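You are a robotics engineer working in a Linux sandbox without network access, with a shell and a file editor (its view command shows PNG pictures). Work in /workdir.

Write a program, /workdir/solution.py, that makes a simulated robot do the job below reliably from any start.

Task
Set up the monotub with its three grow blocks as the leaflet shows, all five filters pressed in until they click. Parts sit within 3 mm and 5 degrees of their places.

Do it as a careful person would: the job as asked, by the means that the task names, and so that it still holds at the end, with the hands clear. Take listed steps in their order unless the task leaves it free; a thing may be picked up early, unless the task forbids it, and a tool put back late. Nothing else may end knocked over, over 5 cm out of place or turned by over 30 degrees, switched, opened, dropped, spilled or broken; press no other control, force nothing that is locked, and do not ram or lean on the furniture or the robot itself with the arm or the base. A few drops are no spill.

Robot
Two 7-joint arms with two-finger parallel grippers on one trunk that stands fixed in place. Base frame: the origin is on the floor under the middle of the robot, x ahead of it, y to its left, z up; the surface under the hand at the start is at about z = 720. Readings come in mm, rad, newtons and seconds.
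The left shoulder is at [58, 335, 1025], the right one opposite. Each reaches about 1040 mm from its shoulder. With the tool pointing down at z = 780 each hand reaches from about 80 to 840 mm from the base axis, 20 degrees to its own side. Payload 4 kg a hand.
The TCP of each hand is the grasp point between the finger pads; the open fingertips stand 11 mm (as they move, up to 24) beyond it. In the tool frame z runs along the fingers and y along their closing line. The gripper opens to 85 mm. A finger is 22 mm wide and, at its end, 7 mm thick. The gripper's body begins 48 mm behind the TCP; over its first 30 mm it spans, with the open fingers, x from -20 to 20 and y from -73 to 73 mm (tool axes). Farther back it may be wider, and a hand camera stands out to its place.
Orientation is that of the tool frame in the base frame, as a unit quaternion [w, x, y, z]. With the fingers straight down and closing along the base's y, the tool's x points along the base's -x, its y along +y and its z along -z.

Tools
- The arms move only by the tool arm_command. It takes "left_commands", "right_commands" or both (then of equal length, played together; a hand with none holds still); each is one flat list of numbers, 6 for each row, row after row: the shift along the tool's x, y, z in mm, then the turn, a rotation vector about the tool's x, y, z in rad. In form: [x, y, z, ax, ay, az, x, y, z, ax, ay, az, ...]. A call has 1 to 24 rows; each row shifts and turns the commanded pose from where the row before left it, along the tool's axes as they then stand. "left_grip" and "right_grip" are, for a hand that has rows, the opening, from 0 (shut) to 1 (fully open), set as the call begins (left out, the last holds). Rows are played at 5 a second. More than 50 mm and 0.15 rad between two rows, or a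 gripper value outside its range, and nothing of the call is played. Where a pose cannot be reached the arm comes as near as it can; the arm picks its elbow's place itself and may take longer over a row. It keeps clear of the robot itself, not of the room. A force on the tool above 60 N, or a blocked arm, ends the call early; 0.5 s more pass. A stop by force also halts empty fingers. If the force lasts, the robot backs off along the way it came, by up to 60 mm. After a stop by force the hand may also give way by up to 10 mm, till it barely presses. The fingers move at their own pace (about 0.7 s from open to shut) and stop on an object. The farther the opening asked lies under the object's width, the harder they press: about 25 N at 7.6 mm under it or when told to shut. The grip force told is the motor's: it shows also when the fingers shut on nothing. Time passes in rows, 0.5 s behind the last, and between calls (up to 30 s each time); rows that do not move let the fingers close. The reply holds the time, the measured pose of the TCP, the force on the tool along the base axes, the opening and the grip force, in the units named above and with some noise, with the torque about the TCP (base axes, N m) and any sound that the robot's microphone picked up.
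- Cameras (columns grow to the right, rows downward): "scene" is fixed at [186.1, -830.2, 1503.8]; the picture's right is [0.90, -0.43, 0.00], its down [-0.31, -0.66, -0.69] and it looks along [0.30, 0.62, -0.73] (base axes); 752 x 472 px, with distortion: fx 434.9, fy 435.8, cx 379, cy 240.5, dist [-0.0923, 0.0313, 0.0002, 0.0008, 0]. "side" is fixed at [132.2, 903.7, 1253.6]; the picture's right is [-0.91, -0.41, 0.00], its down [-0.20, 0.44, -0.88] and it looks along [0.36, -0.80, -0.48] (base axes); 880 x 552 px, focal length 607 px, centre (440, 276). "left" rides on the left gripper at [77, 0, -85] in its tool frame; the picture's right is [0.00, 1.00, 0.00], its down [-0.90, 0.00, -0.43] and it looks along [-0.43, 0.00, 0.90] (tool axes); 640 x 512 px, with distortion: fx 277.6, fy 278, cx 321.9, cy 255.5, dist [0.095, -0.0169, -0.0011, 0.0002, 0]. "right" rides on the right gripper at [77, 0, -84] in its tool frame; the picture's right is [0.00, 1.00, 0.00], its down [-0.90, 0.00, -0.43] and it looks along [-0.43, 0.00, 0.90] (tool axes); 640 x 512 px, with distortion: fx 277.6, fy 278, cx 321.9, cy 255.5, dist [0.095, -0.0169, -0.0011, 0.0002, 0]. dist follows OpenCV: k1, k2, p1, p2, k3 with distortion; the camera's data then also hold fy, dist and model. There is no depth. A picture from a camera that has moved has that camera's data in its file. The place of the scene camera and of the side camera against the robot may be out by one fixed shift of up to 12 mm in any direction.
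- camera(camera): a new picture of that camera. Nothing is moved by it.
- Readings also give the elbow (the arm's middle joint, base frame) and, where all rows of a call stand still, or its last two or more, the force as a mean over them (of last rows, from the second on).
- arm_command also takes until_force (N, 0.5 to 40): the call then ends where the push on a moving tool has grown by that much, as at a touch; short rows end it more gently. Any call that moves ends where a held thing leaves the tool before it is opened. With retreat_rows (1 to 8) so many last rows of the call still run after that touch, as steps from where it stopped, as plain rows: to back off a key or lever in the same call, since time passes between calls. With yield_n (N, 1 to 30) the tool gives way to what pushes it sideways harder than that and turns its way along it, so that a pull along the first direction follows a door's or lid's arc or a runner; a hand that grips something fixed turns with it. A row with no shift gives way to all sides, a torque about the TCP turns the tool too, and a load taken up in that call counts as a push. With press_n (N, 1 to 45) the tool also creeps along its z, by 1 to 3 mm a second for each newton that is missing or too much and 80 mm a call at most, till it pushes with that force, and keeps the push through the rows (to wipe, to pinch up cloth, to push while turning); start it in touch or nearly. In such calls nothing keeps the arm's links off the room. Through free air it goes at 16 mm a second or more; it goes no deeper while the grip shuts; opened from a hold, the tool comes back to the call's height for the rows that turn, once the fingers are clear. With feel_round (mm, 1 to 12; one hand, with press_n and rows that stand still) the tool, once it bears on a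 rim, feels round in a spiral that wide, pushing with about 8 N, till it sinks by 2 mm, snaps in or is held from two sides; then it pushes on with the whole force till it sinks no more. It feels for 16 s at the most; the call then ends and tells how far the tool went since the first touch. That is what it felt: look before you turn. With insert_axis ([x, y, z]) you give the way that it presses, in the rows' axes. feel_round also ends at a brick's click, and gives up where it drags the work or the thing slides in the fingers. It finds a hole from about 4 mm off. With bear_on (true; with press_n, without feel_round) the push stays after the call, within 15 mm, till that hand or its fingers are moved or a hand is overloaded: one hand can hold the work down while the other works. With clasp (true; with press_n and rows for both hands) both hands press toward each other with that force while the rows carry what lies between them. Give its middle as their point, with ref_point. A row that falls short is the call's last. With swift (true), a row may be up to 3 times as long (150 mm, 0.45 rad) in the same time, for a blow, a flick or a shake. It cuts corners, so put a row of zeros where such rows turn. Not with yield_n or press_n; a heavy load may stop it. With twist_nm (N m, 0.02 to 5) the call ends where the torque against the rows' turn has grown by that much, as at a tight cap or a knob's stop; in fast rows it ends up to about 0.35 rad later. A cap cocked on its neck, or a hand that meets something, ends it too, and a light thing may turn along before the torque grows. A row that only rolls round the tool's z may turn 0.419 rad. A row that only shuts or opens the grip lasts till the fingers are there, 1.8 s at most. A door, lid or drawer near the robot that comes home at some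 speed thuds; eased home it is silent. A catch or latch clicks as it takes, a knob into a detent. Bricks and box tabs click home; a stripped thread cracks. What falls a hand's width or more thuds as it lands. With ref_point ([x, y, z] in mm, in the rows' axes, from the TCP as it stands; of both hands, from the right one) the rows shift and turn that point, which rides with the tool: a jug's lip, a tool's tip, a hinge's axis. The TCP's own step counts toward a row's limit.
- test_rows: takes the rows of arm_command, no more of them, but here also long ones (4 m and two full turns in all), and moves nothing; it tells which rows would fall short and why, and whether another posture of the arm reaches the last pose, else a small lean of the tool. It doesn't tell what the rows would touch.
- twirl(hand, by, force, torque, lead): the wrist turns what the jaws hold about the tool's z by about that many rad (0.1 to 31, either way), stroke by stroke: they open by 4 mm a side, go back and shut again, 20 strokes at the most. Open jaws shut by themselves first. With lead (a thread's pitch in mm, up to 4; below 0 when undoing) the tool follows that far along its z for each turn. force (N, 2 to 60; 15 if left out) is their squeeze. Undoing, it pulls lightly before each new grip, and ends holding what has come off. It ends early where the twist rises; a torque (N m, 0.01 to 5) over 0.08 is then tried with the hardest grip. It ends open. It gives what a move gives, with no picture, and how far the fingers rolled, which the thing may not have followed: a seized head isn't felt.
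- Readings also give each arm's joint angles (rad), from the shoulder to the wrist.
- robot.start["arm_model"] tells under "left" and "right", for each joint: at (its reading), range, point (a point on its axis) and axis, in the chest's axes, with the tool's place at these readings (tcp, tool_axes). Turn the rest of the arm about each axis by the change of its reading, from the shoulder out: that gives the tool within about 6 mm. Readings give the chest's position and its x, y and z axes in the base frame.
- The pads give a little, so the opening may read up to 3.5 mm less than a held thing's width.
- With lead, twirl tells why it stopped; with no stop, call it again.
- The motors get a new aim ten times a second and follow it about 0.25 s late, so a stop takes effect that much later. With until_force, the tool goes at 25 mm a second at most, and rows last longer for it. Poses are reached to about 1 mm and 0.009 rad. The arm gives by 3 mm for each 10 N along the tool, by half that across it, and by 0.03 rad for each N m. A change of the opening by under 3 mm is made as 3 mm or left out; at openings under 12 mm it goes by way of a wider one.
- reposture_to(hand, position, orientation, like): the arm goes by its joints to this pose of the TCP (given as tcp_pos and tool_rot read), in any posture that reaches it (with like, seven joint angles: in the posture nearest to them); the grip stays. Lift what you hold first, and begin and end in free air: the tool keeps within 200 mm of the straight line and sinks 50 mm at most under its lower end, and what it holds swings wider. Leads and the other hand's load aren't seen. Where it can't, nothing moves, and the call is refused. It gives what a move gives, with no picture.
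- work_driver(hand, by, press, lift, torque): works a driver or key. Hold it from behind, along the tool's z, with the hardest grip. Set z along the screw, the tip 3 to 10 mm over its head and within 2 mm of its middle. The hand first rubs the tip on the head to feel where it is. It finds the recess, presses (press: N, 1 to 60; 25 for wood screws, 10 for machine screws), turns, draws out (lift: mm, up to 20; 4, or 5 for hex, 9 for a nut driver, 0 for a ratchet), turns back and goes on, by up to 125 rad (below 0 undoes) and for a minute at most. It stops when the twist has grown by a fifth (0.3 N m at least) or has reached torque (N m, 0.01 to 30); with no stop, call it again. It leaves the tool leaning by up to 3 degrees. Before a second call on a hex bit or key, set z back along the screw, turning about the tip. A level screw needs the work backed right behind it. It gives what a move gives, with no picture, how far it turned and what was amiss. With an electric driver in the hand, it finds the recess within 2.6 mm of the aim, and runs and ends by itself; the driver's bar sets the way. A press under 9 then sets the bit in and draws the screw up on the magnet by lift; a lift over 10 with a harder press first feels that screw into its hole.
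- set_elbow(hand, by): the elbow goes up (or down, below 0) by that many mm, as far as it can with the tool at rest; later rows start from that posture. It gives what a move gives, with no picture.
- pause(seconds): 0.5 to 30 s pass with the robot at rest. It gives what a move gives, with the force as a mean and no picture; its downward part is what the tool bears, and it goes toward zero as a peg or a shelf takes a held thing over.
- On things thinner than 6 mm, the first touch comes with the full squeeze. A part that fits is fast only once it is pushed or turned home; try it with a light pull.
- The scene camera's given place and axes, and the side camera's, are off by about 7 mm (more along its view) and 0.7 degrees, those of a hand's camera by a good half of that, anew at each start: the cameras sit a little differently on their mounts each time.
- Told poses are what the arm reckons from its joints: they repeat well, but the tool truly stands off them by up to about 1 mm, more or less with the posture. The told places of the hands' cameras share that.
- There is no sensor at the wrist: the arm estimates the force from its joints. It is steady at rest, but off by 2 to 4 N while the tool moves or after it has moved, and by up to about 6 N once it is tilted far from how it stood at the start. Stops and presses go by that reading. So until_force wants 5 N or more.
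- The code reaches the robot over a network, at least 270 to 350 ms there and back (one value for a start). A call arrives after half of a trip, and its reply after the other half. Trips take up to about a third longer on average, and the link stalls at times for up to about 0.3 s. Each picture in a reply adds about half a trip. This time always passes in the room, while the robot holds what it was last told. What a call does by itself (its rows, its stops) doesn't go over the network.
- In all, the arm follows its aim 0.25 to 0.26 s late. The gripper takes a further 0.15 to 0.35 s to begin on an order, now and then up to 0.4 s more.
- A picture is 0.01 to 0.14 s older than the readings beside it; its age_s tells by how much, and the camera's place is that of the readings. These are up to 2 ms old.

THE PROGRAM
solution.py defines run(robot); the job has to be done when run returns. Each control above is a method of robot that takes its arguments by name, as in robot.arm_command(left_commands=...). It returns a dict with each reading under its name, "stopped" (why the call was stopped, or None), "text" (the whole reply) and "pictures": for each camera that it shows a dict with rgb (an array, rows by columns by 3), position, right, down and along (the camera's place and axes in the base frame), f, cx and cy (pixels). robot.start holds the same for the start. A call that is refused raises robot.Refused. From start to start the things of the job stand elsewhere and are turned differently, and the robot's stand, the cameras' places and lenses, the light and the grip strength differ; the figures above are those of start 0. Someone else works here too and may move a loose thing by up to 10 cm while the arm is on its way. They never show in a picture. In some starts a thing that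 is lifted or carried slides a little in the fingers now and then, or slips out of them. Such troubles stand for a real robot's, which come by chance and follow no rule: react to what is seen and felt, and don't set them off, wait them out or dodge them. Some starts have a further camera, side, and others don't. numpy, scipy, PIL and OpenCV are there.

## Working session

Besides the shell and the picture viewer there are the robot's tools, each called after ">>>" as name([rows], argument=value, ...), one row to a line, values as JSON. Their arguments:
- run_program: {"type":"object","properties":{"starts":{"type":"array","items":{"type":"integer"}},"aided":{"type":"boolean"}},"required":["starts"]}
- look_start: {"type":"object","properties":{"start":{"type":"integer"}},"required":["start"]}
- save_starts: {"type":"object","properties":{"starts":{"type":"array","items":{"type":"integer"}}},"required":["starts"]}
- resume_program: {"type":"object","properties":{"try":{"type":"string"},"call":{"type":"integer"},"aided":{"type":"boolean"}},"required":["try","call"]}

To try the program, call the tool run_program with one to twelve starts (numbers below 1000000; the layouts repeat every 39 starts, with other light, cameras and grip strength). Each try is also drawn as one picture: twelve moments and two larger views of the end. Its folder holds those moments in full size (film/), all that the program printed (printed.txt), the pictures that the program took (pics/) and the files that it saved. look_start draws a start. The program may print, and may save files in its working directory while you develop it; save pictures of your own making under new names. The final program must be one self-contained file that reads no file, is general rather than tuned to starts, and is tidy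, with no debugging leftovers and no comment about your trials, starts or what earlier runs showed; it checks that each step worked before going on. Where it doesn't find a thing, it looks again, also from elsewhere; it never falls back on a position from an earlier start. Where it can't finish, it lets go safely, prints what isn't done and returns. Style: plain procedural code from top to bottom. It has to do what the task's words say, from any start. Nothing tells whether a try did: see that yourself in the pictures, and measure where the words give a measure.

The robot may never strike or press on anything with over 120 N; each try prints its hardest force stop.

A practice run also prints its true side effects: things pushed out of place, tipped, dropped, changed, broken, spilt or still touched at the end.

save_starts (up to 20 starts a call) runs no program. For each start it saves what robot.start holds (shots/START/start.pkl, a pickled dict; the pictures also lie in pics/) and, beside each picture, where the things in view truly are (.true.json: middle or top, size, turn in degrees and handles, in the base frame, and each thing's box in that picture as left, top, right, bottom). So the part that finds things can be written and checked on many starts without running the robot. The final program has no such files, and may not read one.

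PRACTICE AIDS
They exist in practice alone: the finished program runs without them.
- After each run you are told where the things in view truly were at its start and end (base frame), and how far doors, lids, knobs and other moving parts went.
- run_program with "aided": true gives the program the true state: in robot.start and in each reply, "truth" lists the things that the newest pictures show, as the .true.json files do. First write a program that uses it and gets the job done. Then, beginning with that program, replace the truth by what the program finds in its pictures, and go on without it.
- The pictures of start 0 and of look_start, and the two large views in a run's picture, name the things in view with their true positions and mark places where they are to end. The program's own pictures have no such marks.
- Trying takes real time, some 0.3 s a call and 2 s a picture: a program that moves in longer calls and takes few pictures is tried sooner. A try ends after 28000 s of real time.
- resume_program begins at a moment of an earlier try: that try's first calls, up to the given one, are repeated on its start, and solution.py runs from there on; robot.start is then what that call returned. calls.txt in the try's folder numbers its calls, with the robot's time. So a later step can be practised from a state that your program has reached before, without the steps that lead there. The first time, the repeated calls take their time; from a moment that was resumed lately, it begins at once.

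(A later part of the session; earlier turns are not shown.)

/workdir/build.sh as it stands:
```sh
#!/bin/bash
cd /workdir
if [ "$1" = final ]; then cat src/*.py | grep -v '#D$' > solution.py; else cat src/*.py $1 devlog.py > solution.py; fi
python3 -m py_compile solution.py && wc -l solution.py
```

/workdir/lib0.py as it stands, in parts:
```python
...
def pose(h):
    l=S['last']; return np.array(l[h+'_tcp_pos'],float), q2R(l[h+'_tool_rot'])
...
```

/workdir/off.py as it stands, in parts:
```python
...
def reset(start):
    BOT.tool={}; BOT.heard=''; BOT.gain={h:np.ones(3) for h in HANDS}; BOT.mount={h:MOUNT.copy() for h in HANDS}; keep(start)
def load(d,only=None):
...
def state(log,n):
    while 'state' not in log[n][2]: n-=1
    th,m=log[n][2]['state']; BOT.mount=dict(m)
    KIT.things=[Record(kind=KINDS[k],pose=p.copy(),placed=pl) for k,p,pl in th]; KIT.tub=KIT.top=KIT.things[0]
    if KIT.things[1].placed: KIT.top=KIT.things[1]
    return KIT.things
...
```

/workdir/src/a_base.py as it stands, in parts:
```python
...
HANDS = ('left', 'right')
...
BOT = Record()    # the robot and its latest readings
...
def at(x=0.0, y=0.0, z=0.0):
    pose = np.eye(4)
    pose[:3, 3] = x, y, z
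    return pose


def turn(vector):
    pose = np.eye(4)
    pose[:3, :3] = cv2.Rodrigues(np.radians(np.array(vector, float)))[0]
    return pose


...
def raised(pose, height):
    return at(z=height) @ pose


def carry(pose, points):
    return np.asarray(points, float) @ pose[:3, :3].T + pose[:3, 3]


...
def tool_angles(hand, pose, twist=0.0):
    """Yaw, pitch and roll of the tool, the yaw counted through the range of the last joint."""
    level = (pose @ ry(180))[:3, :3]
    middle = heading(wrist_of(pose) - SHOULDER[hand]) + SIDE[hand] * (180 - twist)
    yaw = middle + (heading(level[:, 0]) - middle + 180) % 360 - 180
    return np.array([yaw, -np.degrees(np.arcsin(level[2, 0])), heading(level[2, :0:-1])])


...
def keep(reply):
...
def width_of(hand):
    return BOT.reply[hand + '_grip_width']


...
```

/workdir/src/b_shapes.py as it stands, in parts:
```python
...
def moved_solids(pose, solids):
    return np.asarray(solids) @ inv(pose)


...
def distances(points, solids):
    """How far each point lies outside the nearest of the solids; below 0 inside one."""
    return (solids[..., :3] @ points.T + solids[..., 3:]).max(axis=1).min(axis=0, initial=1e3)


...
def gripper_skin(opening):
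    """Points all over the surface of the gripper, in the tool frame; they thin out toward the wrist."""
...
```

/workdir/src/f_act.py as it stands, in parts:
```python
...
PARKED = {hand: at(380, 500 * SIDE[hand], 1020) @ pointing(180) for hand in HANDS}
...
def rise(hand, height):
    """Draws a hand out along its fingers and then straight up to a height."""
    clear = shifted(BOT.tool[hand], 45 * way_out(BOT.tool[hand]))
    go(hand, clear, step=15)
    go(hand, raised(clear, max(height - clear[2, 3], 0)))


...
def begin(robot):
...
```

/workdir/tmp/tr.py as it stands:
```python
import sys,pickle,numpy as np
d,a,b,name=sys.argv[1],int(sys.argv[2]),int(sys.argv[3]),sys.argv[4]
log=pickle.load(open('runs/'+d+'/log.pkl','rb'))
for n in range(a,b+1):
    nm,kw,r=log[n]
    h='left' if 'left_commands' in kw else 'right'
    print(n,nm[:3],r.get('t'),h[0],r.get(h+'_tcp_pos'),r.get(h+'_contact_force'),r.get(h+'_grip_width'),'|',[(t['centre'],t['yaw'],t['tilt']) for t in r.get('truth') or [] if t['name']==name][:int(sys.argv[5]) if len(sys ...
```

View /workdir/runs/017_start21/film.png

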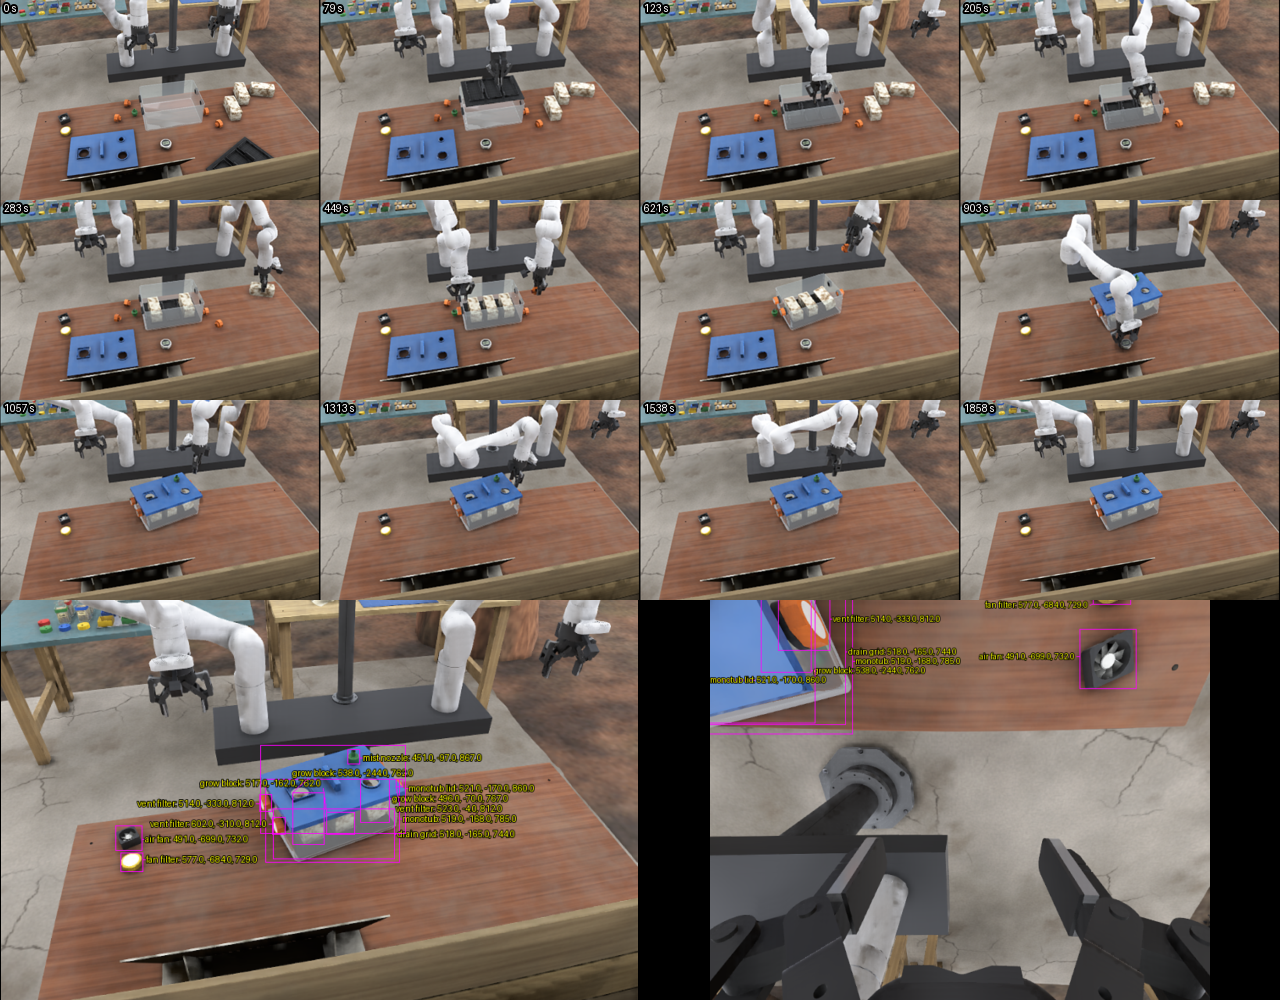

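```bash
cd /workdir; cat > tmp/replay.py <<'E'
import sys; sys.path.insert(0,'/workdir')
exec(open('/workdir/off.py').read())
d,n=sys.argv[1],int(sys.argv[2])
log=pickle.load(open('runs/'+d+'/log.pkl','rb')); reset(log[0][2])
for k in range(n):
    if 'left_tcp_pos' in log[k][2]: keep(log[k][2])
th=state(log,n)
nm,kw,r=log[n]
for h in HANDS:
    if h+'_commands' in kw:
        T=BOT.tool[h].copy(); w=round(width_of(h))
        for row in [[0]*6]+np.array(kw[h+'_commands']).reshape(-1,6).tolist():
            T=T@at(*row[:3])@turn(np.degrees(row[3:]))
            P=carry(T,gripper_skin(w))
            out=[]
            for t in th:
                if t.pose[2,3]>0:
                    D=distances(P,moved_solids(t.pose,t.kind.solids)); i=D.argmin()
                    if D[i]<25: out.append((t.kind.name[:5],round(D[i],1),gripper_skin(w)[i].round().tolist()))
            print(T[:3,3].round(),tool_angles(h,T).round(),out)
print(r['text'][-500:])
E
python3 tmp/replay.py 017_start21 293;  python3 tmp/replay.py 017_start21 291; python3 tmp/replay.py 017_start21 410; python3 tmp/tr.py 017_start21 288 294 monotub; python3 tmp/tr.py 017_start21 288 294 "vent filter" 4
```

```text
[587.  47. 795.] [274. -15.   0.] [('vent ', np.float64(8.5), [-20.0, -17.0, -16.0]), ('vent ', np.float64(-0.1), [-11.0, -18.0, 23.0])]
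[587.  47. 823.] [274. -15.   0.] [('tub', np.float64(24.9), [-11.0, -25.0, 23.0]), ('vent ', np.float64(6.7), [-11.0, -20.0, 23.0]), ('vent ', np.float64(8.9), [11.0, -18.0, 23.0])]
[587.  47. 851.] [274. -15.   0.] [('tub', np.float64(24.9), [-11.0, -25.0, 23.0]), ('vent ', np.float64(9.8), [-11.0, 18.0, 23.0])]
[587.  47. 879.] [274. -15.   0.] [('vent ', np.float64(24.8), [2.0, 20.0, 23.0])]
[587.  47. 907.] [274. -15.   0.] []
[574.  45. 906.] [273. -15.   0.] []
[562.  44. 906.] [273. -15.   0.] []
[550.  42. 906.] [272. -15.   0.] []
[538.  41. 906.] [272. -15.   0.] []
[526.  39. 906.] [271. -16.   0.] []
[513.  38. 918.] [271. -16.   0.] []
[501.  37. 934.] [270. -16.   0.] []
[501.  37. 934.] [270. -16.   0.] []
[501.  37. 934.] [270. -16.   0.] []
9.3, -499.6, 1019.3]
right_tool_rot: [0.0, 1.0, -0.001, 0.002]
right_contact_force: [-0.8, -1.3, 0.1]
right_mean force: [-0.89, -1.2, 0.09]
right_torque: [0.11, -0.13, 0.06]
right_grip_width: 85.0
right_grip_force: 0.0
right_joint angles: [-1.047, 0.215, -0.67, 1.758, 0.14, 1.213, 0.337]
right_elbow: [97.0, -408.0, 1437.3]
left joints allow a turn about the tool's z of: [5.934, -1.745]
chest position: [-0.1, 0.0, 1024.7]
chest axes: [[1.0, 0.0, 0.0], [0.0, 1.0, 0.0], [0.0, 0.0, 1.0]]
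heard: thud
[587.  46. 755.] [274. -15.   0.] [('tub', np.float64(19.5), [-44.0, -10.0, -78.0]), ('vent ', np.float64(9.1), [-38.0, 15.0, -78.0]), ('vent ', np.float64(-0.0), [-11.0, -18.0, 23.0])]
[587.  46. 762.] [274. -15.   0.] [('tub', np.float64(19.5), [-44.0, -10.0, -78.0]), ('vent ', np.float64(10.9), [-20.0, -20.0, -30.0]), ('vent ', np.float64(-0.0), [-11.0, -18.0, 23.0])]
[587.  46. 769.] [274. -15.   0.] [('tub', np.float64(24.1), [-42.0, 15.0, -78.0]), ('vent ', np.float64(9.6), [-20.0, -20.0, -25.0]), ('vent ', np.float64(0.0), [2.0, -18.0, 23.0])]
[587.  46. 775.] [274. -15.   0.] [('vent ', np.float64(7.9), [-20.0, -17.0, -16.0]), ('vent ', np.float64(4.6), [7.0, -18.0, 23.0])]
[587.  46. 782.] [274. -15.   0.] [('vent ', np.float64(7.7), [-20.0, -17.0, -16.0]), ('vent ', np.float64(8.5), [11.0, -18.0, 23.0])]
[587.  46. 789.] [274. -15.   0.] [('vent ', np.float64(7.8), [-20.0, -17.0, -16.0]), ('vent ', np.float64(12.5), [11.0, -18.0, 23.0])]
[587.  46. 795.] [274. -15.   0.] [('tub', np.float64(24.5), [-11.0, -20.0, 23.0]), ('vent ', np.float64(7.8), [-20.0, -17.0, -16.0]), ('vent ', np.float64(17.2), [11.0, -18.0, 23.0])]
[587.  46. 795.] [274. -15.   0.] [('tub', np.float64(24.5), [-11.0, -20.0, 23.0]), ('vent ', np.float64(7.8), [-20.0, -17.0, -16.0]), ('vent ', np.float64(17.2), [11.0, -18.0, 23.0])]
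ft_elbow: [328.0, 133.1, 1282.1]
right_tcp_pos: [379.3, -499.6, 1019.3]
right_tool_rot: [0.0, 1.0, -0.001, 0.002]
right_contact_force: [-0.9, -1.2, 0.3]
right_torque: [0.13, -0.13, 0.02]
right_grip_width: 85.0
right_grip_force: 0.0
right_joint angles: [-1.047, 0.215, -0.67, 1.758, 0.14, 1.213, 0.337]
right_elbow: [97.0, -408.0, 1437.3]
left joints allow a turn about the tool's z of: [5.76, -1.745]
chest position: [-0.1, 0.0, 1024.7]
chest axes: [[1.0, 0.0, 0.0], [0.0, 1.0, 0.0], [0.0, 0.0, 1.0]]
[ 528. -346.  764.] [-83.  30.  -0.] [('tub', np.float64(12.8), [72.0, -30.0, -72.0]), ('lid', np.float64(11.7), [67.0, -30.0, -72.0]), ('vent ', np.float64(22.6), [14.0, 49.0, -26.0]), ('vent ', np.float64(5.3), [20.0, -18.0, -18.0]), ('mist ', np.float64(-2.2), [2.0, -15.0, 23.0])]
[ 528. -346.  770.] [-83.  30.  -0.] [('tub', np.float64(17.1), [67.0, -30.0, -72.0]), ('lid', np.float64(16.0), [62.0, -30.0, -72.0]), ('vent ', np.float64(20.8), [14.0, 47.0, -22.0]), ('vent ', np.float64(4.1), [20.0, -15.0, -16.0]), ('mist ', np.float64(-0.4), [-3.0, -15.0, 23.0])]
[ 528. -346.  777.] [-83.  30.  -0.] [('tub', np.float64(19.1), [11.0, -22.0, 23.0]), ('lid', np.float64(20.2), [62.0, 0.0, -72.0]), ('vent ', np.float64(20.5), [14.0, 47.0, -22.0]), ('vent ', np.float64(4.1), [20.0, -15.0, -16.0]), ('mist ', np.float64(2.6), [-11.0, -15.0, 23.0])]
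[ 528. -346.  783.] [-83.  30.  -0.] [('tub', np.float64(16.8), [11.0, -20.0, 10.0]), ('lid', np.float64(24.4), [57.0, 0.0, -72.0]), ('vent ', np.float64(20.6), [14.0, 47.0, -22.0]), ('vent ', np.float64(4.2), [20.0, -15.0, -16.0]), ('mist ', np.float64(6.6), [7.0, -15.0, 20.0])]
[ 528. -346.  790.] [-83.  30.  -0.] [('tub', np.float64(14.3), [11.0, -20.0, 15.0]), ('vent ', np.float64(20.7), [14.0, 47.0, -22.0]), ('vent ', np.float64(2.0), [11.0, -15.0, 5.0]), ('mist ', np.float64(7.1), [2.0, -15.0, 23.0])]
[ 528. -346.  797.] [-83.  30.  -0.] [('tub', np.float64(10.9), [11.0, -15.0, 23.0]), ('vent ', np.float64(20.7), [14.0, 47.0, -22.0]), ('vent ', np.float64(-0.3), [11.0, -15.0, 10.0]), ('mist ', np.float64(10.0), [-8.0, -15.0, 23.0])]
[ 528. -346.  803.] [-83.  30.  -0.] [('tub', np.float64(10.1), [11.0, -22.0, 23.0]), ('vent ', np.float64(20.8), [14.0, 47.0, -22.0]), ('vent ', np.float64(-2.2), [11.0, -15.0, 15.0]), ('mist ', np.float64(13.9), [-11.0, -15.0, 23.0])]
[ 528. -346.  803.] [-83.  30.  -0.] [('tub', np.float64(10.1), [11.0, -22.0, 23.0]), ('vent ', np.float64(20.8), [14.0, 47.0, -22.0]), ('vent ', np.float64(-2.2), [11.0, -15.0, 15.0]), ('mist ', np.float64(13.9), [-11.0, -15.0, 23.0])]
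, 349.1, 1440.0]
right_tcp_pos: [527.4, -344.0, 800.4]
right_tool_rot: [-0.194, 0.641, 0.723, 0.168]
right_contact_force: [-2.1, 1.5, -8.6]
right_torque: [-0.13, -0.52, -0.35]
right_grip_width: 29.7
right_grip_force: 39.2
right_joint angles: [-0.909, 1.206, -1.166, 1.578, 0.623, 1.054, 1.421]
right_elbow: [292.9, -644.0, 1180.1]
right joints allow a turn about the tool's z of: [5.76, -1.92]
chest position: [-0.0, 0.0, 1024.7]
chest axes: [[1.0, 0.0, -0.0001], [0.0, 1.0, 0.0], [0.0001, 0.0, 1.0]]
288 arm 607.3 l [586.7, 46.1, 754.8] [0.0, 1.5, 1.5] 52.1 | [([546.0, -151.0, 785.0], -90.0, 0)]
289 cam None r None None None | [([546.0, -151.0, 785.0], -90.0, 0)]
290 arm 609.9 l [586.8, 46.0, 755.3] [-0.4, 1.6, 0.8] 36.8 | [([546.0, -151.0, 785.0], -90.0, 0)]
291 arm 612.2 l [586.8, 46.7, 794.9] [-0.9, 1.8, -0.1] 36.8 | [([546.0, -151.0, 785.0], -90.0, 0)]
292 cam None r None None None | [([546.0, -151.0, 785.0], -90.0, 0)]
293 arm 616.4 l [501.6, 37.2, 936.2] [0.9, 1.9, 0.1] 36.8 | [([517.0, -152.0, 785.0], -76.0, 0)]
294 cam None r None None None | [([517.0, -152.0, 785.0], -76.0, 0)]
288 arm 607.3 l [586.7, 46.1, 754.8] [0.0, 1.5, 1.5] 52.1 | [([588.0, 27.0, 738.0], -24.0, 90), ([591.0, 7.0, 812.0], 179.0, 90), ([500.0, -308.0, 812.0], 179.0, 90), ([590.0, -309.0, 812.0], 0.0, 90)]
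289 cam None r None None None | [([588.0, 27.0, 738.0], -24.0, 90), ([591.0, 7.0, 812.0], 179.0, 90), ([500.0, -308.0, 812.0], 179.0, 90), ([590.0, -309.0, 812.0], 0.0, 90)]
290 arm 609.9 l [586.8, 46.0, 755.3] [-0.4, 1.6, 0.8] 36.8 | [([588.0, 27.0, 738.0], 3.0, 90), ([591.0, 7.0, 812.0], 179.0, 90), ([500.0, -308.0, 812.0], 179.0, 90), ([590.0, -309.0, 812.0], 0.0, 90)]
291 arm 612.2 l [586.8, 46.7, 794.9] [-0.9, 1.8, -0.1] 36.8 | [([588.0, 28.0, 778.0], -12.0, 90), ([591.0, 7.0, 812.0], 179.0, 90), ([500.0, -308.0, 812.0], 179.0, 90), ([590.0, -309.0, 812.0], 0.0, 90)]
292 cam None r None None None | [([588.0, 28.0, 778.0], -8.0, 90), ([591.0, 7.0, 812.0], 179.0, 90), ([500.0, -308.0, 812.0], 179.0, 90), ([590.0, -309.0, 812.0], 0.0, 90)]
293 arm 616.4 l [501.6, 37.2, 936.2] [0.9, 1.9, 0.1] 36.8 | [([501.0, 18.0, 920.0], 55.0, 91), ([521.0, 12.0, 812.0], -168.0, 90), ([512.0, -316.0, 812.0], -166.0, 90), ([599.0, -294.0, 812.0], 14.0, 90)]
294 cam None r None None None | [([501.0, 18.0, 919.0], 53.0, 91), ([521.0, 12.0, 812.0], -168.0, 90), ([512.0, -316.0, 812.0], -166.0, 90), ([599.0, -294.0, 812.0], 14.0, 90)]
```

```bash
cd /workdir; grep -v "tumble\|speckles" runs/017_start24/log.txt | cut -c1-150 | grep "take\|SETBACK\|stopped\|SITS\|HEARD\|EXAM" | head -24; cat tmp/slips.py; python3 - <<'E'
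import pickle,glob,numpy as np
np.set_printoptions(precision=2,suppress=True,linewidth=220)
for d in sorted(glob.glob('runs/01[67]*')):
    log=pickle.load(open(d+'/log.pkl','rb'))
    for h in ('left','right'):
        J=np.array([r[h+'_joint angles'] for _,_,r in log if h+'_joint angles' in r])
        print(d[5:],h[0],J.min(0),J.max(0))
E
```

```text
11 t20 take drain grid left [241.   9.  -0.] 12.9 30
16 t62 take drain grid left [242.   9.  -0.] 11.0 30
42 t112 SITS drain grid (0.4 0.1 -0.4 | 0.1 -0.1 0.0) 0.94 322
42 t112 take grow block left [170.   0.  -0.] 17.1 70
67 t163 SITS grow block (-0.1 -0.3 -0.2 | -0.5 -0.4 -0.7) 0.94 66
67 t163 take grow block left [129.   0.   0.] 20.2 70
77 t183 stopped stopped in row 12 (left hand): the held thing left the tool; the commanded pose is now the {'left': ('(506.5 297.2 840.0 | 175.6 0.1 -
77 t183 SETBACK the grow block slipped out of the fingers
78 t183 HEARD thud
101 t248 EXAMINED grow block (460.0 316.4 747.4 | -34.5 -89.9 57.7) 0.97
128 t336 take grow block left [208.  -0.  -0.] 23.7 70
152 t387 SITS grow block (0.2 -0.4 0.2 | -0.4 0.5 0.0) 0.94 66
152 t387 take grow block left [113.   0.   0.] 69.8 74.5
191 t489 EXAMINED grow block (552.3 339.6 720.0 | 0.0 0.0 60.0) 0.91
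217 t571 take grow block left [150.  -0.   0.] 10.0 70
239 t614 SITS grow block (-0.3 -0.6 -0.0 | -0.6 0.0 -0.4) 0.93 66
239 t614 take vent filter left [242.   5.   0.] 18.5 52
281 t698 SITS vent filter (0.5 0.2 0.4 | -0.1 0.1 0.0) 0.95 70
281 t698 take vent filter right [-272.   -0.    0.] 24.9 52
322 t782 SITS vent filter (2.6 0.0 1.4 | 0.3 0.4 0.6) 0.92 70
322 t782 take vent filter right [-232.  -15.   -0.] 27.0 52
365 t868 SITS vent filter (0.9 -0.0 0.3 | 0.3 -0.4 -0.0) 0.95 70
365 t868 SETBACK no vent filter is found that can be brought to its place
407 t981 SETBACK no vent filter is found that can be brought to its place
import sys,glob,pickle,numpy as np
np.set_printoptions(precision=1,suppress=True,linewidth=200)
for d in sorted(sum([glob.glob(a) for a in sys.argv[1:]],[])):
    try: log=pickle.load(open(d+'/log.pkl','rb'))
    except Exception: continue
    for n,(name,kw,r) in enumerate(log):
        if r.get('stopped') and 'left the tool' in r['stopped']:
            h='left' if 'left hand' in r['stopped'] else 'right'
            m=n-1
            while log[m][0]=='camera': m-=1
            p=log[m][2]
            before=log[n-1][2].get('truth') or []
            tcp=np.array(p[h+'_tcp_pos'])
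            t=min(before,key=lambda t:np.linalg.norm(np.array(t['centre'])-tcp)) if before else None
            print(d[5:],n,r['stopped'][8:17],r.get('heard'),'from',tcp,'at',r[h+'_tcp_pos'],'w',p[h+'_grip_width'],'F',p[h+'_grip_force'],'dt %.1f'%(r['t']-p['t']))
            if t:
                print('    ',t['name'],t['centre'],t['yaw'],t['tilt'])
                others=[np.array(o['centre']) for o in before if o['name']==t['name'] and o is not t]
                for k in (n,n+1,n+2,n+5,n+9):
                    c=[o for o in log[min(k,len(log)-1)][2].get('truth') or [] if o['name']==t['name'] and all(np.linalg.norm(np.array(o['centre'])-q)>30 for q in others)]
                    c.sort(key=lambda o:np.linalg.norm(np.array(o['centre'])-tcp))
                    if c and k in (n,n+5): print('       ',k,c[0]['centre'],c[0]['yaw'],c[0]['tilt'])
016_start0 l [-1.37  0.17 -1.4   0.27 -0.31  0.23 -1.71] [0.61 1.21 0.1  2.21 0.74 1.85 2.68]
016_start0 r [-0.9   0.08 -0.82  0.58 -1.39  0.06 -1.41] [1.35 1.16 1.38 2.33 0.39 1.86 3.08]
016_start4 l [-0.38  0.11 -0.46  0.67 -0.83  0.3  -1.66] [1.09 1.07 0.6  2.16 0.16 1.62 2.48]
016_start4 r [-0.99  0.17 -1.46  0.89 -0.15  0.32 -1.62] [0.73 1.11 0.02 2.3  0.59 1.73 2.45]
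016_start7 l [-1.44 -0.08 -1.6   0.32 -0.56  0.33 -2.58] [2.14 1.17 1.65 2.36 1.23 2.01 2.47]
016_start7 r [-0.21  0.17  0.1   0.28 -1.3   0.07 -2.48] [1.73 1.22 1.51 2.36 2.19 1.85 2.47]
017_start14 l [-0.98  0.19 -1.17  0.3  -0.39  0.36 -1.88] [ 0.3   1.21 -0.03  2.07  0.76  1.66  2.57]
017_start14 r [-0.37  0.15 -0.63  0.52 -0.72  0.38 -1.41] [0.99 1.08 0.75 2.14 0.29 1.64 2.48]
017_start15 l [-1.47 -0.01 -1.75  0.75 -0.61  0.3  -2.09] [0.86 1.1  0.41 2.31 1.31 1.87 2.49]
017_start15 r [ 1.55 -1.22  1.05  0.91 -0.01  0.47 -2.44] [ 3.07 -0.19  2.63  2.37  1.53  1.82  2.36]
017_start16 l [-0.74 -0.05 -0.75  0.67 -0.68  0.43 -1.91] [0.59 1.16 0.22 2.32 0.36 1.38 2.52]
017_start16 r [-0.48  0.15 -0.78  0.84 -0.53  0.33 -1.36] [0.95 1.08 0.45 2.17 0.41 1.63 2.46]
017_start17 l [-0.29  0.15 -0.35  0.68 -0.8   0.5  -1.36] [0.93 1.18 0.5  1.98 0.14 1.53 2.46]
017_start17 r [-0.26  0.16  0.03  0.31 -0.96  0.45 -2.73] [ 1.15  1.28  1.27  2.05 -0.08  1.95  1.96]
017_start18 l [-0.46  0.16 -0.58  0.67 -1.13  0.32 -1.15] [1.26 1.31 1.53 2.27 0.19 1.7  2.41]
017_start18 r [ 1.59 -1.41  1.19  0.55  0.03  0.83 -1.29] [ 3.07 -0.19  2.44  1.81  1.3   1.72  2.44]
017_start19 l [-0.72  0.16 -0.91  0.41 -0.66  0.55 -1.55] [0.77 1.29 0.36 1.89 0.35 1.64 2.57]
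017_start19 r [-1.08  0.16 -1.23  0.36 -0.46  0.05 -1.55] [1.08 1.14 0.87 2.11 0.57 1.66 2.43]
017_start20 l [-1.44  0.23 -1.53  0.22 -0.44  0.61 -2.04] [ 0.35  1.52 -0.32  2.1   1.15  1.88  2.5 ]
017_start20 r [ 0.07  0.2  -0.01  0.34 -1.65  0.37 -1.29] [1.65 1.2  1.45 2.29 0.   1.79 2.39]
017_start21 l [-1.46  0.16 -1.68  0.4  -0.9   0.29 -1.91] [1.16 1.33 0.72 2.13 1.03 1.75 2.53]
017_start21 r [-1.36  0.07 -2.4   0.68 -2.22 -2.06 -1.78] [0.84 1.64 0.4  2.27 0.78 1.8  3.07]
017_start22 l [-0.31  0.09 -0.64  0.5  -0.75  0.27 -1.84] [0.92 1.08 0.72 2.29 0.75 1.75 2.46]
017_start22 r [-0.43  0.15 -0.07  0.51 -0.93  0.1  -2.53] [ 1.39  1.15  1.35  2.41 -0.04  1.87  1.57]
017_start23 l [-0.6   0.15 -0.58  0.33 -0.88  0.16 -1.85] [1.38 1.23 0.72 2.38 0.62 1.77 2.49]
017_start23 r [-0.81  0.01 -1.29  0.41 -0.71  0.12 -1.46] [0.76 1.16 0.46 2.41 0.63 1.58 2.45]
017_start24 l [-1.46  0.1  -1.82  0.26 -0.53  0.45 -2.68] [0.42 1.48 0.43 2.37 1.2  2.05 2.8 ]
017_start24 r [-0.76  0.13 -0.81  0.31 -1.37  0.4  -1.97] [1.36 1.36 1.86 2.27 0.27 1.84 2.52]
017_start25 l [-0.66  0.15 -0.58  0.43 -0.73  0.23 -1.61] [0.96 1.28 0.34 2.14 0.39 1.56 2.47]
017_start25 r [-0.77  0.16 -1.16  0.27 -0.47  0.39 -1.56] [0.95 1.28 0.48 2.21 0.55 1.87 2.63]
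```

```bash
cd /workdir; python3 tmp/tr.py 017_start24 75 84 "vent filter" 4 | cut -c1-260; cat tmp/t5.py; python3 tmp/slips.py 'runs/01[5-7]*' | grep -v "^     " | cut -c1-200
```

```text
75 arm 179.6 l [516.1, 503.8, 815.4] [1.5, 1.3, -2.8] 54.8 | [([459.0, 246.0, 738.0], -21.0, 90), ([518.0, 222.0, 738.0], -56.0, 90), ([497.0, -169.0, 738.0], -30.0, 90), ([650.0, -119.0, 738.0], 10.0, 90)]
76 cam None r None None None | [([459.0, 246.0, 738.0], -21.0, 90), ([518.0, 222.0, 738.0], -56.0, 90), ([497.0, -169.0, 738.0], -30.0, 90), ([650.0, -119.0, 738.0], 10.0, 90)]
77 arm 183.2 l [506.5, 297.2, 840.0] [0.6, 0.7, 1.0] 43.2 | [([278.0, 137.0, 492.0], -89.0, 61), ([518.0, 222.0, 738.0], -56.0, 90), ([497.0, -169.0, 738.0], -30.0, 90), ([650.0, -119.0, 738.0], 10.0, 90)]
78 arm 185.3 l [506.6, 296.8, 840.0] [0.0, 0.9, 1.2] 59.2 | [([121.0, 117.0, 63.0], 35.0, 49), ([518.0, 222.0, 738.0], -56.0, 90), ([497.0, -169.0, 738.0], -30.0, 90), ([650.0, -119.0, 738.0], 10.0, 90)]
79 arm 187.0 l [509.7, 297.8, 884.6] [0.4, 1.5, 0.3] 59.2 | [([121.0, 117.0, 63.0], 35.0, 49), ([518.0, 222.0, 738.0], -56.0, 90), ([497.0, -169.0, 738.0], -30.0, 90), ([650.0, -119.0, 738.0], 10.0, 90)]
80 arm 188.6 l [510.0, 297.5, 1000.6] [1.7, 1.3, 0.9] 59.2 | [([121.0, 117.0, 63.0], 35.0, 49), ([518.0, 222.0, 738.0], -56.0, 90), ([497.0, -169.0, 738.0], -30.0, 90), ([650.0, -119.0, 738.0], 10.0, 90)]
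81 arm 192.5 l [379.8, 501.0, 1020.6] [0.5, 1.2, 1.5] 85.2 | [([121.0, 117.0, 63.0], 35.0, 49), ([518.0, 222.0, 738.0], -56.0, 90), ([497.0, -169.0, 738.0], -30.0, 90), ([650.0, -119.0, 738.0], 10.0, 90)]
82 arm 193.9 l [421.3, 540.2, 1028.2] [0.0, 0.6, 2.1] 85.2 | [([121.0, 117.0, 63.0], 35.0, 49), ([518.0, 222.0, 738.0], -56.0, 90), ([497.0, -169.0, 738.0], -30.0, 90), ([650.0, -119.0, 738.0], 10.0, 90)]
83 cam None r None None None | [([121.0, 117.0, 63.0], 35.0, 49), ([518.0, 222.0, 738.0], -56.0, 90), ([497.0, -169.0, 738.0], -30.0, 90), ([650.0, -119.0, 738.0], 10.0, 90)]
84 cam None r None None None | [([121.0, 117.0, 63.0], 35.0, 49), ([518.0, 222.0, 738.0], -56.0, 90), ([497.0, -169.0, 738.0], -30.0, 90), ([650.0, -119.0, 738.0], 10.0, 90)]
import sys; sys.path.insert(0,'/workdir')
from off import *
def things_of(s):
    T=layout(s); th=[Record(kind=NAMES[t['name']],pose=truth_pose(t),placed=t['name']=='monotub') for t in T]
    tub=[t for t in th if t.kind is TUB][0]
    for t in th:
        if t.kind is VENT:
            t.pose=t.pose@rz(-62)
            if t.pose[:2,0]@(t.pose[:2,3]-tub.pose[:2,3])<0: t.pose=t.pose@rz(180)
    KIT.things,KIT.tub=th,tub; KIT.top=tub; KIT.table=Record(pose=at(z=TABLE))
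    feet = np.concatenate([carry(thing.pose, thing.kind.edges[:, 0])[:, :2] for thing in th])
    KIT.area = np.insert(ConvexHull(feet).equations, 2, 0, axis=1)[None]
def desc(p):
    if not p: return 'NONE'
    a=tool_angles(p.hand,p.thing.pose@p.take.tool)
    return f'{p.hand[0]}{p.take.cost:.0f}+{p.put.cost:.0f}'+('N' if p.take.opening-p.grip.width<7 else '')+('(relay)' if p.put.seat.base is KIT.table else '')
if __name__=='__main__':
  for s in map(int,sys.argv[1:]):
    things_of(s); out=[]; t0=time.time()
    def install(kind,seats):
        ts=[t for t in KIT.things if t.kind is kind and not t.placed]
        for _ in range(3):
            p=plan_step(ts,seats); out.append(kind.name[:2]+' '+desc(p))
            t=p.thing if p else ts[0]; seat=p.put.seat if p else seats[0]
            t.pose=place_of(seat)
            if seat.base is not KIT.table: break
        if kind.radius>100 and p:
            h=OTHER[p.hand]; tool=raised(seat.base.pose@p.put.local,seat.entry+20)@p.grip.tool; keep_=t.pose; t.pose=tool@inv(p.grip.tool)
            posts, heights, target = [], terrain(130), carry(KIT.tub.pose, (0, 0, 60))
            for side in spokes(24):
                for post in posts_for(h, target, carry(KIT.tub.pose, (*300 * side, 290)), heights):
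                    post.cost += 12 * (side[0] ** 2 - side[1] ** 2) ** 2; post.side=side
                    posts.append(post)
            post = cheapest(posts, lambda post: crowding(h, post.tool, tool)); t.pose=keep_
            out.append('W%.0f/%.0f/z%.0f'%(post.cost,heading(post.side),post.tool[2,3]) if post else 'WNONE')
        t.placed=True
        return t
    import off; off.install=install; off.assemble()
    print(s,' '.join(out),'%.0fs'%(time.time()-t0),flush=True)
015_start5 18 in row 5  None from [654.3 266.6 768.1] at [653.8, 265.3, 804.0] w 6.0 F 43.2 dt 1.7
015_start5 165 in row 12 thud from [344.  401.2 816.1] at [477.0, 103.2, 931.6] w 56.0 F 44.1 dt 3.8
015_start7 143 in row 7  None from [370.4 426.2 815.5] at [396.4, 300.6, 933.4] w 55.1 F 27.5 dt 3.0
016_start0 369 in row 7  thud from [ 351.2 -327.6  794.4] at [383.6, -233.5, 909.3] w 49.6 F 25.3 dt 2.6
016_start0 562 in row 7  None from [ 406.  -495.3  788.1] at [418.9, -368.8, 809.5] w 50.1 F 24.6 dt 2.6
016_start7 55 in row 7  None from [468.3 -66.5 771.2] at [467.9, -66.4, 811.8] w 5.9 F 27.4 dt 2.4
017_start19 367 in row 8  None from [ 588.1 -378.4  795.3] at [606.0, -288.7, 871.9] w 50.0 F 43.9 dt 2.9
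017_start20 100 in row 10 None from [604.5 629.4 816. ] at [604.3, 437.7, 801.5] w 54.8 F 30.3 dt 3.7
017_start20 425 in row 7  None from [ 725.6 -320.4  764.6] at [724.9, -320.6, 804.6] w 14.1 F 31.0 dt 1.9
017_start20 516 in row 24 thud from [ 541.7 -470.3  794.6] at [630.6, -68.8, 872.7] w 49.9 F 31.2 dt 6.7
017_start23 20 in row 6  None from [744.5 274.1 767.2] at [745.0, 274.6, 804.0] w 5.9 F 31.3 dt 1.9
017_start24 77 in row 12 None from [516.1 503.8 815.4] at [506.5, 297.2, 840.0] w 54.8 F 26.7 dt 3.6
```

```bash
cd /workdir; cp -r src tmp/src_v2; cat > tmp/exp_repost.py <<'E'


def run2(robot):
    begin(robot)
    np.set_printoptions(precision=2, suppress=True)
    hand = 'right'
    def rep(pose):
        x, y, z, w = Rotation.from_matrix(pose[:3, :3]).as_quat()
        try:
            r = robot.reposture_to(hand=hand, position=pose[:3, 3].tolist(), orientation=[w, x, y, z], like=[0, 0.4, 0, 1.5, 0, 1.3, 0])
            keep(r); print('ok', r['t'], r['stopped'], np.array(r[hand + '_joint angles']), r[hand + '_tcp_pos'], [l for l in r['text'].split('\n') if not l.startswith(('left_', 'right_', 'chest', 't:'))])
        except robot.Refused as e:
            print('refused', e)
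    print(np.array(BOT.reply[hand + '_joint angles']), BOT.reply['t'])
    rise(hand, 1080)
    print(np.array(BOT.reply[hand + '_joint angles']), BOT.reply['t'])
    rep(BOT.tool[hand])
    rep(raised(PARKED[hand], 60))
run = run2
E
./build.sh tmp/exp_repost.py
```

```text
1771 solution.py
```

>>> run_program(starts=[15], aided=true)

```text
start 15: the program ran to its end; ended at 18 s after 4 calls; force stops 0; side effects: none; picture: runs/018_start15/film.png
truly, at the start (base frame, mm): monotub middle [454.0, -75.0, 785.0], turned -102.0 degrees; drain grid middle [682.0, 282.0, 740.0], turned -115.0 degrees; grow block middle [400.0, 496.0, 750.0], turned 118.0 degrees; grow block middle [439.0, 305.0, 750.0], turned -9.0 degrees; grow block middle [343.0, 215.0, 750.0], turned -180.0 degrees; monotub lid middle [644.0, -426.0, 740.0], turned -90.0 degrees; humidity gauge middle [347.0, -592.0, 733.0], turned 171.0 degrees; mist nozzle middle [406.0, -490.0, 742.0], turned 135.0 degrees; air fan middle [450.0, -390.0, 732.0], turned -83.0 degrees; vent filter middle [480.0, 125.0, 738.0], turned -48.0 degrees; vent filter middle [442.0, 196.0, 738.0], turned -1.0 degrees; vent filter middle [383.0, -288.0, 738.0], turned -46.0 degrees; vent filter middle [476.0, -302.0, 738.0], turned -46.0 degrees; fan filter middle [347.0, -379.0, 729.0], turned 148.0 degrees
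truly, at the end (base frame, mm): monotub middle [454.0, -75.0, 785.0], turned -102.0 degrees; drain grid middle [682.0, 282.0, 740.0], turned -115.0 degrees; grow block middle [400.0, 496.0, 750.0], turned 118.0 degrees; grow block middle [439.0, 305.0, 750.0], turned -9.0 degrees; grow block middle [343.0, 215.0, 750.0], turned -180.0 degrees; monotub lid middle [644.0, -426.0, 740.0], turned -90.0 degrees; humidity gauge middle [347.0, -592.0, 733.0], turned 171.0 degrees; mist nozzle middle [406.0, -490.0, 742.0], turned 135.0 degrees; air fan middle [450.0, -390.0, 732.0], turned -83.0 degrees; vent filter middle [480.0, 125.0, 738.0], turned -48.0 degrees; vent filter middle [442.0, 196.0, 738.0], turned -1.0 degrees; vent filter middle [383.0, -288.0, 738.0], turned -46.0 degrees; vent filter middle [476.0, -302.0, 738.0], turned -46.0 degrees; fan filter middle [347.0, -379.0, 729.0], turned 148.0 degrees
[ 2.14 -0.71  1.38  1.67  0.69  1.62  2.36] 0.0
[ 2.15 -0.67  1.35  1.54  0.66  1.73  2.4 ] 2.8
ok 11.8 None [-0.87  0.77 -1.84  1.49  0.76  1.81  2.3 ] [434.4, -326.2, 1102.1] []
ok 18.0 None [-0.43  0.12  0.07  1.62 -0.01  1.4   0.5 ] [379.9, -500.1, 1080.3] []
cpu 0.8 calls 4
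```

>>> resume_program(try="017_start21", call=423, aided=true)

```text
start 21: the program ran to its end; ended at 902 s after 4 calls; force stops 0; side effects: none; picture: runs/019_start21/film.png
truly, at the start (base frame, mm): monotub middle [550.0, -150.0, 785.0], turned -90.0 degrees; drain grid middle [925.0, 90.0, 740.0], turned -61.0 degrees; grow block middle [493.0, 401.0, 750.0], turned -22.0 degrees; grow block middle [500.0, 269.0, 750.0], turned -99.0 degrees; grow block middle [601.0, 172.0, 750.0], turned -94.0 degrees; monotub lid middle [734.0, -505.0, 740.0], turned -91.0 degrees; humidity gauge middle [754.0, -216.0, 733.0], turned 92.0 degrees; mist nozzle middle [525.0, -334.0, 742.0], turned 147.0 degrees; air fan middle [491.0, -699.0, 732.0], turned -158.0 degrees; vent filter middle [588.0, 27.0, 738.0], turned -24.0 degrees; vent filter middle [685.0, 64.0, 738.0], turned -10.0 degrees; vent filter middle [443.0, -363.0, 738.0], turned -49.0 degrees; vent filter middle [545.0, -422.0, 738.0], turned -51.0 degrees; fan filter middle [577.0, -684.0, 729.0], turned -14.0 degrees
truly, at the end (base frame, mm): monotub middle [516.0, -168.0, 785.0], turned -75.0 degrees; drain grid middle [515.0, -164.0, 744.0], turned -75.0 degrees; grow block middle [514.0, -162.0, 762.0], turned -75.0 degrees; grow block middle [537.0, -244.0, 762.0], turned -75.0 degrees; grow block middle [492.0, -69.0, 767.0], turned -75.0 degrees; monotub lid middle [518.0, -169.0, 860.0], turned -75.0 degrees; humidity gauge middle [754.0, -216.0, 733.0], turned 92.0 degrees; mist nozzle middle [447.0, -98.0, 867.0], turned 37.0 degrees; air fan middle [491.0, -699.0, 732.0], turned -158.0 degrees; vent filter middle [431.0, -28.0, 812.0], turned 16.0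 degrees; vent filter middle [518.0, -4.0, 812.0], turned -168.0 degrees; vent filter middle [514.0, -332.0, 812.0], turned 15.0 degrees; vent filter middle [601.0, -309.0, 812.0], turned 15.0 degrees; fan filter middle [577.0, -684.0, 729.0], turned -14.0 degrees
[ 0.75  0.39 -0.41  2.14 -1.87 -1.    0.81] 889.3
[ 0.67  0.16 -0.47  1.91 -2.17 -1.15  1.3 ] 892.8
refused it found no way there; nothing moved
ok 901.5 None [-0.3   0.12  0.22  1.62 -0.03  1.4   0.52] [380.1, -500.2, 1079.9] []
cpu 1.0 calls 4
```

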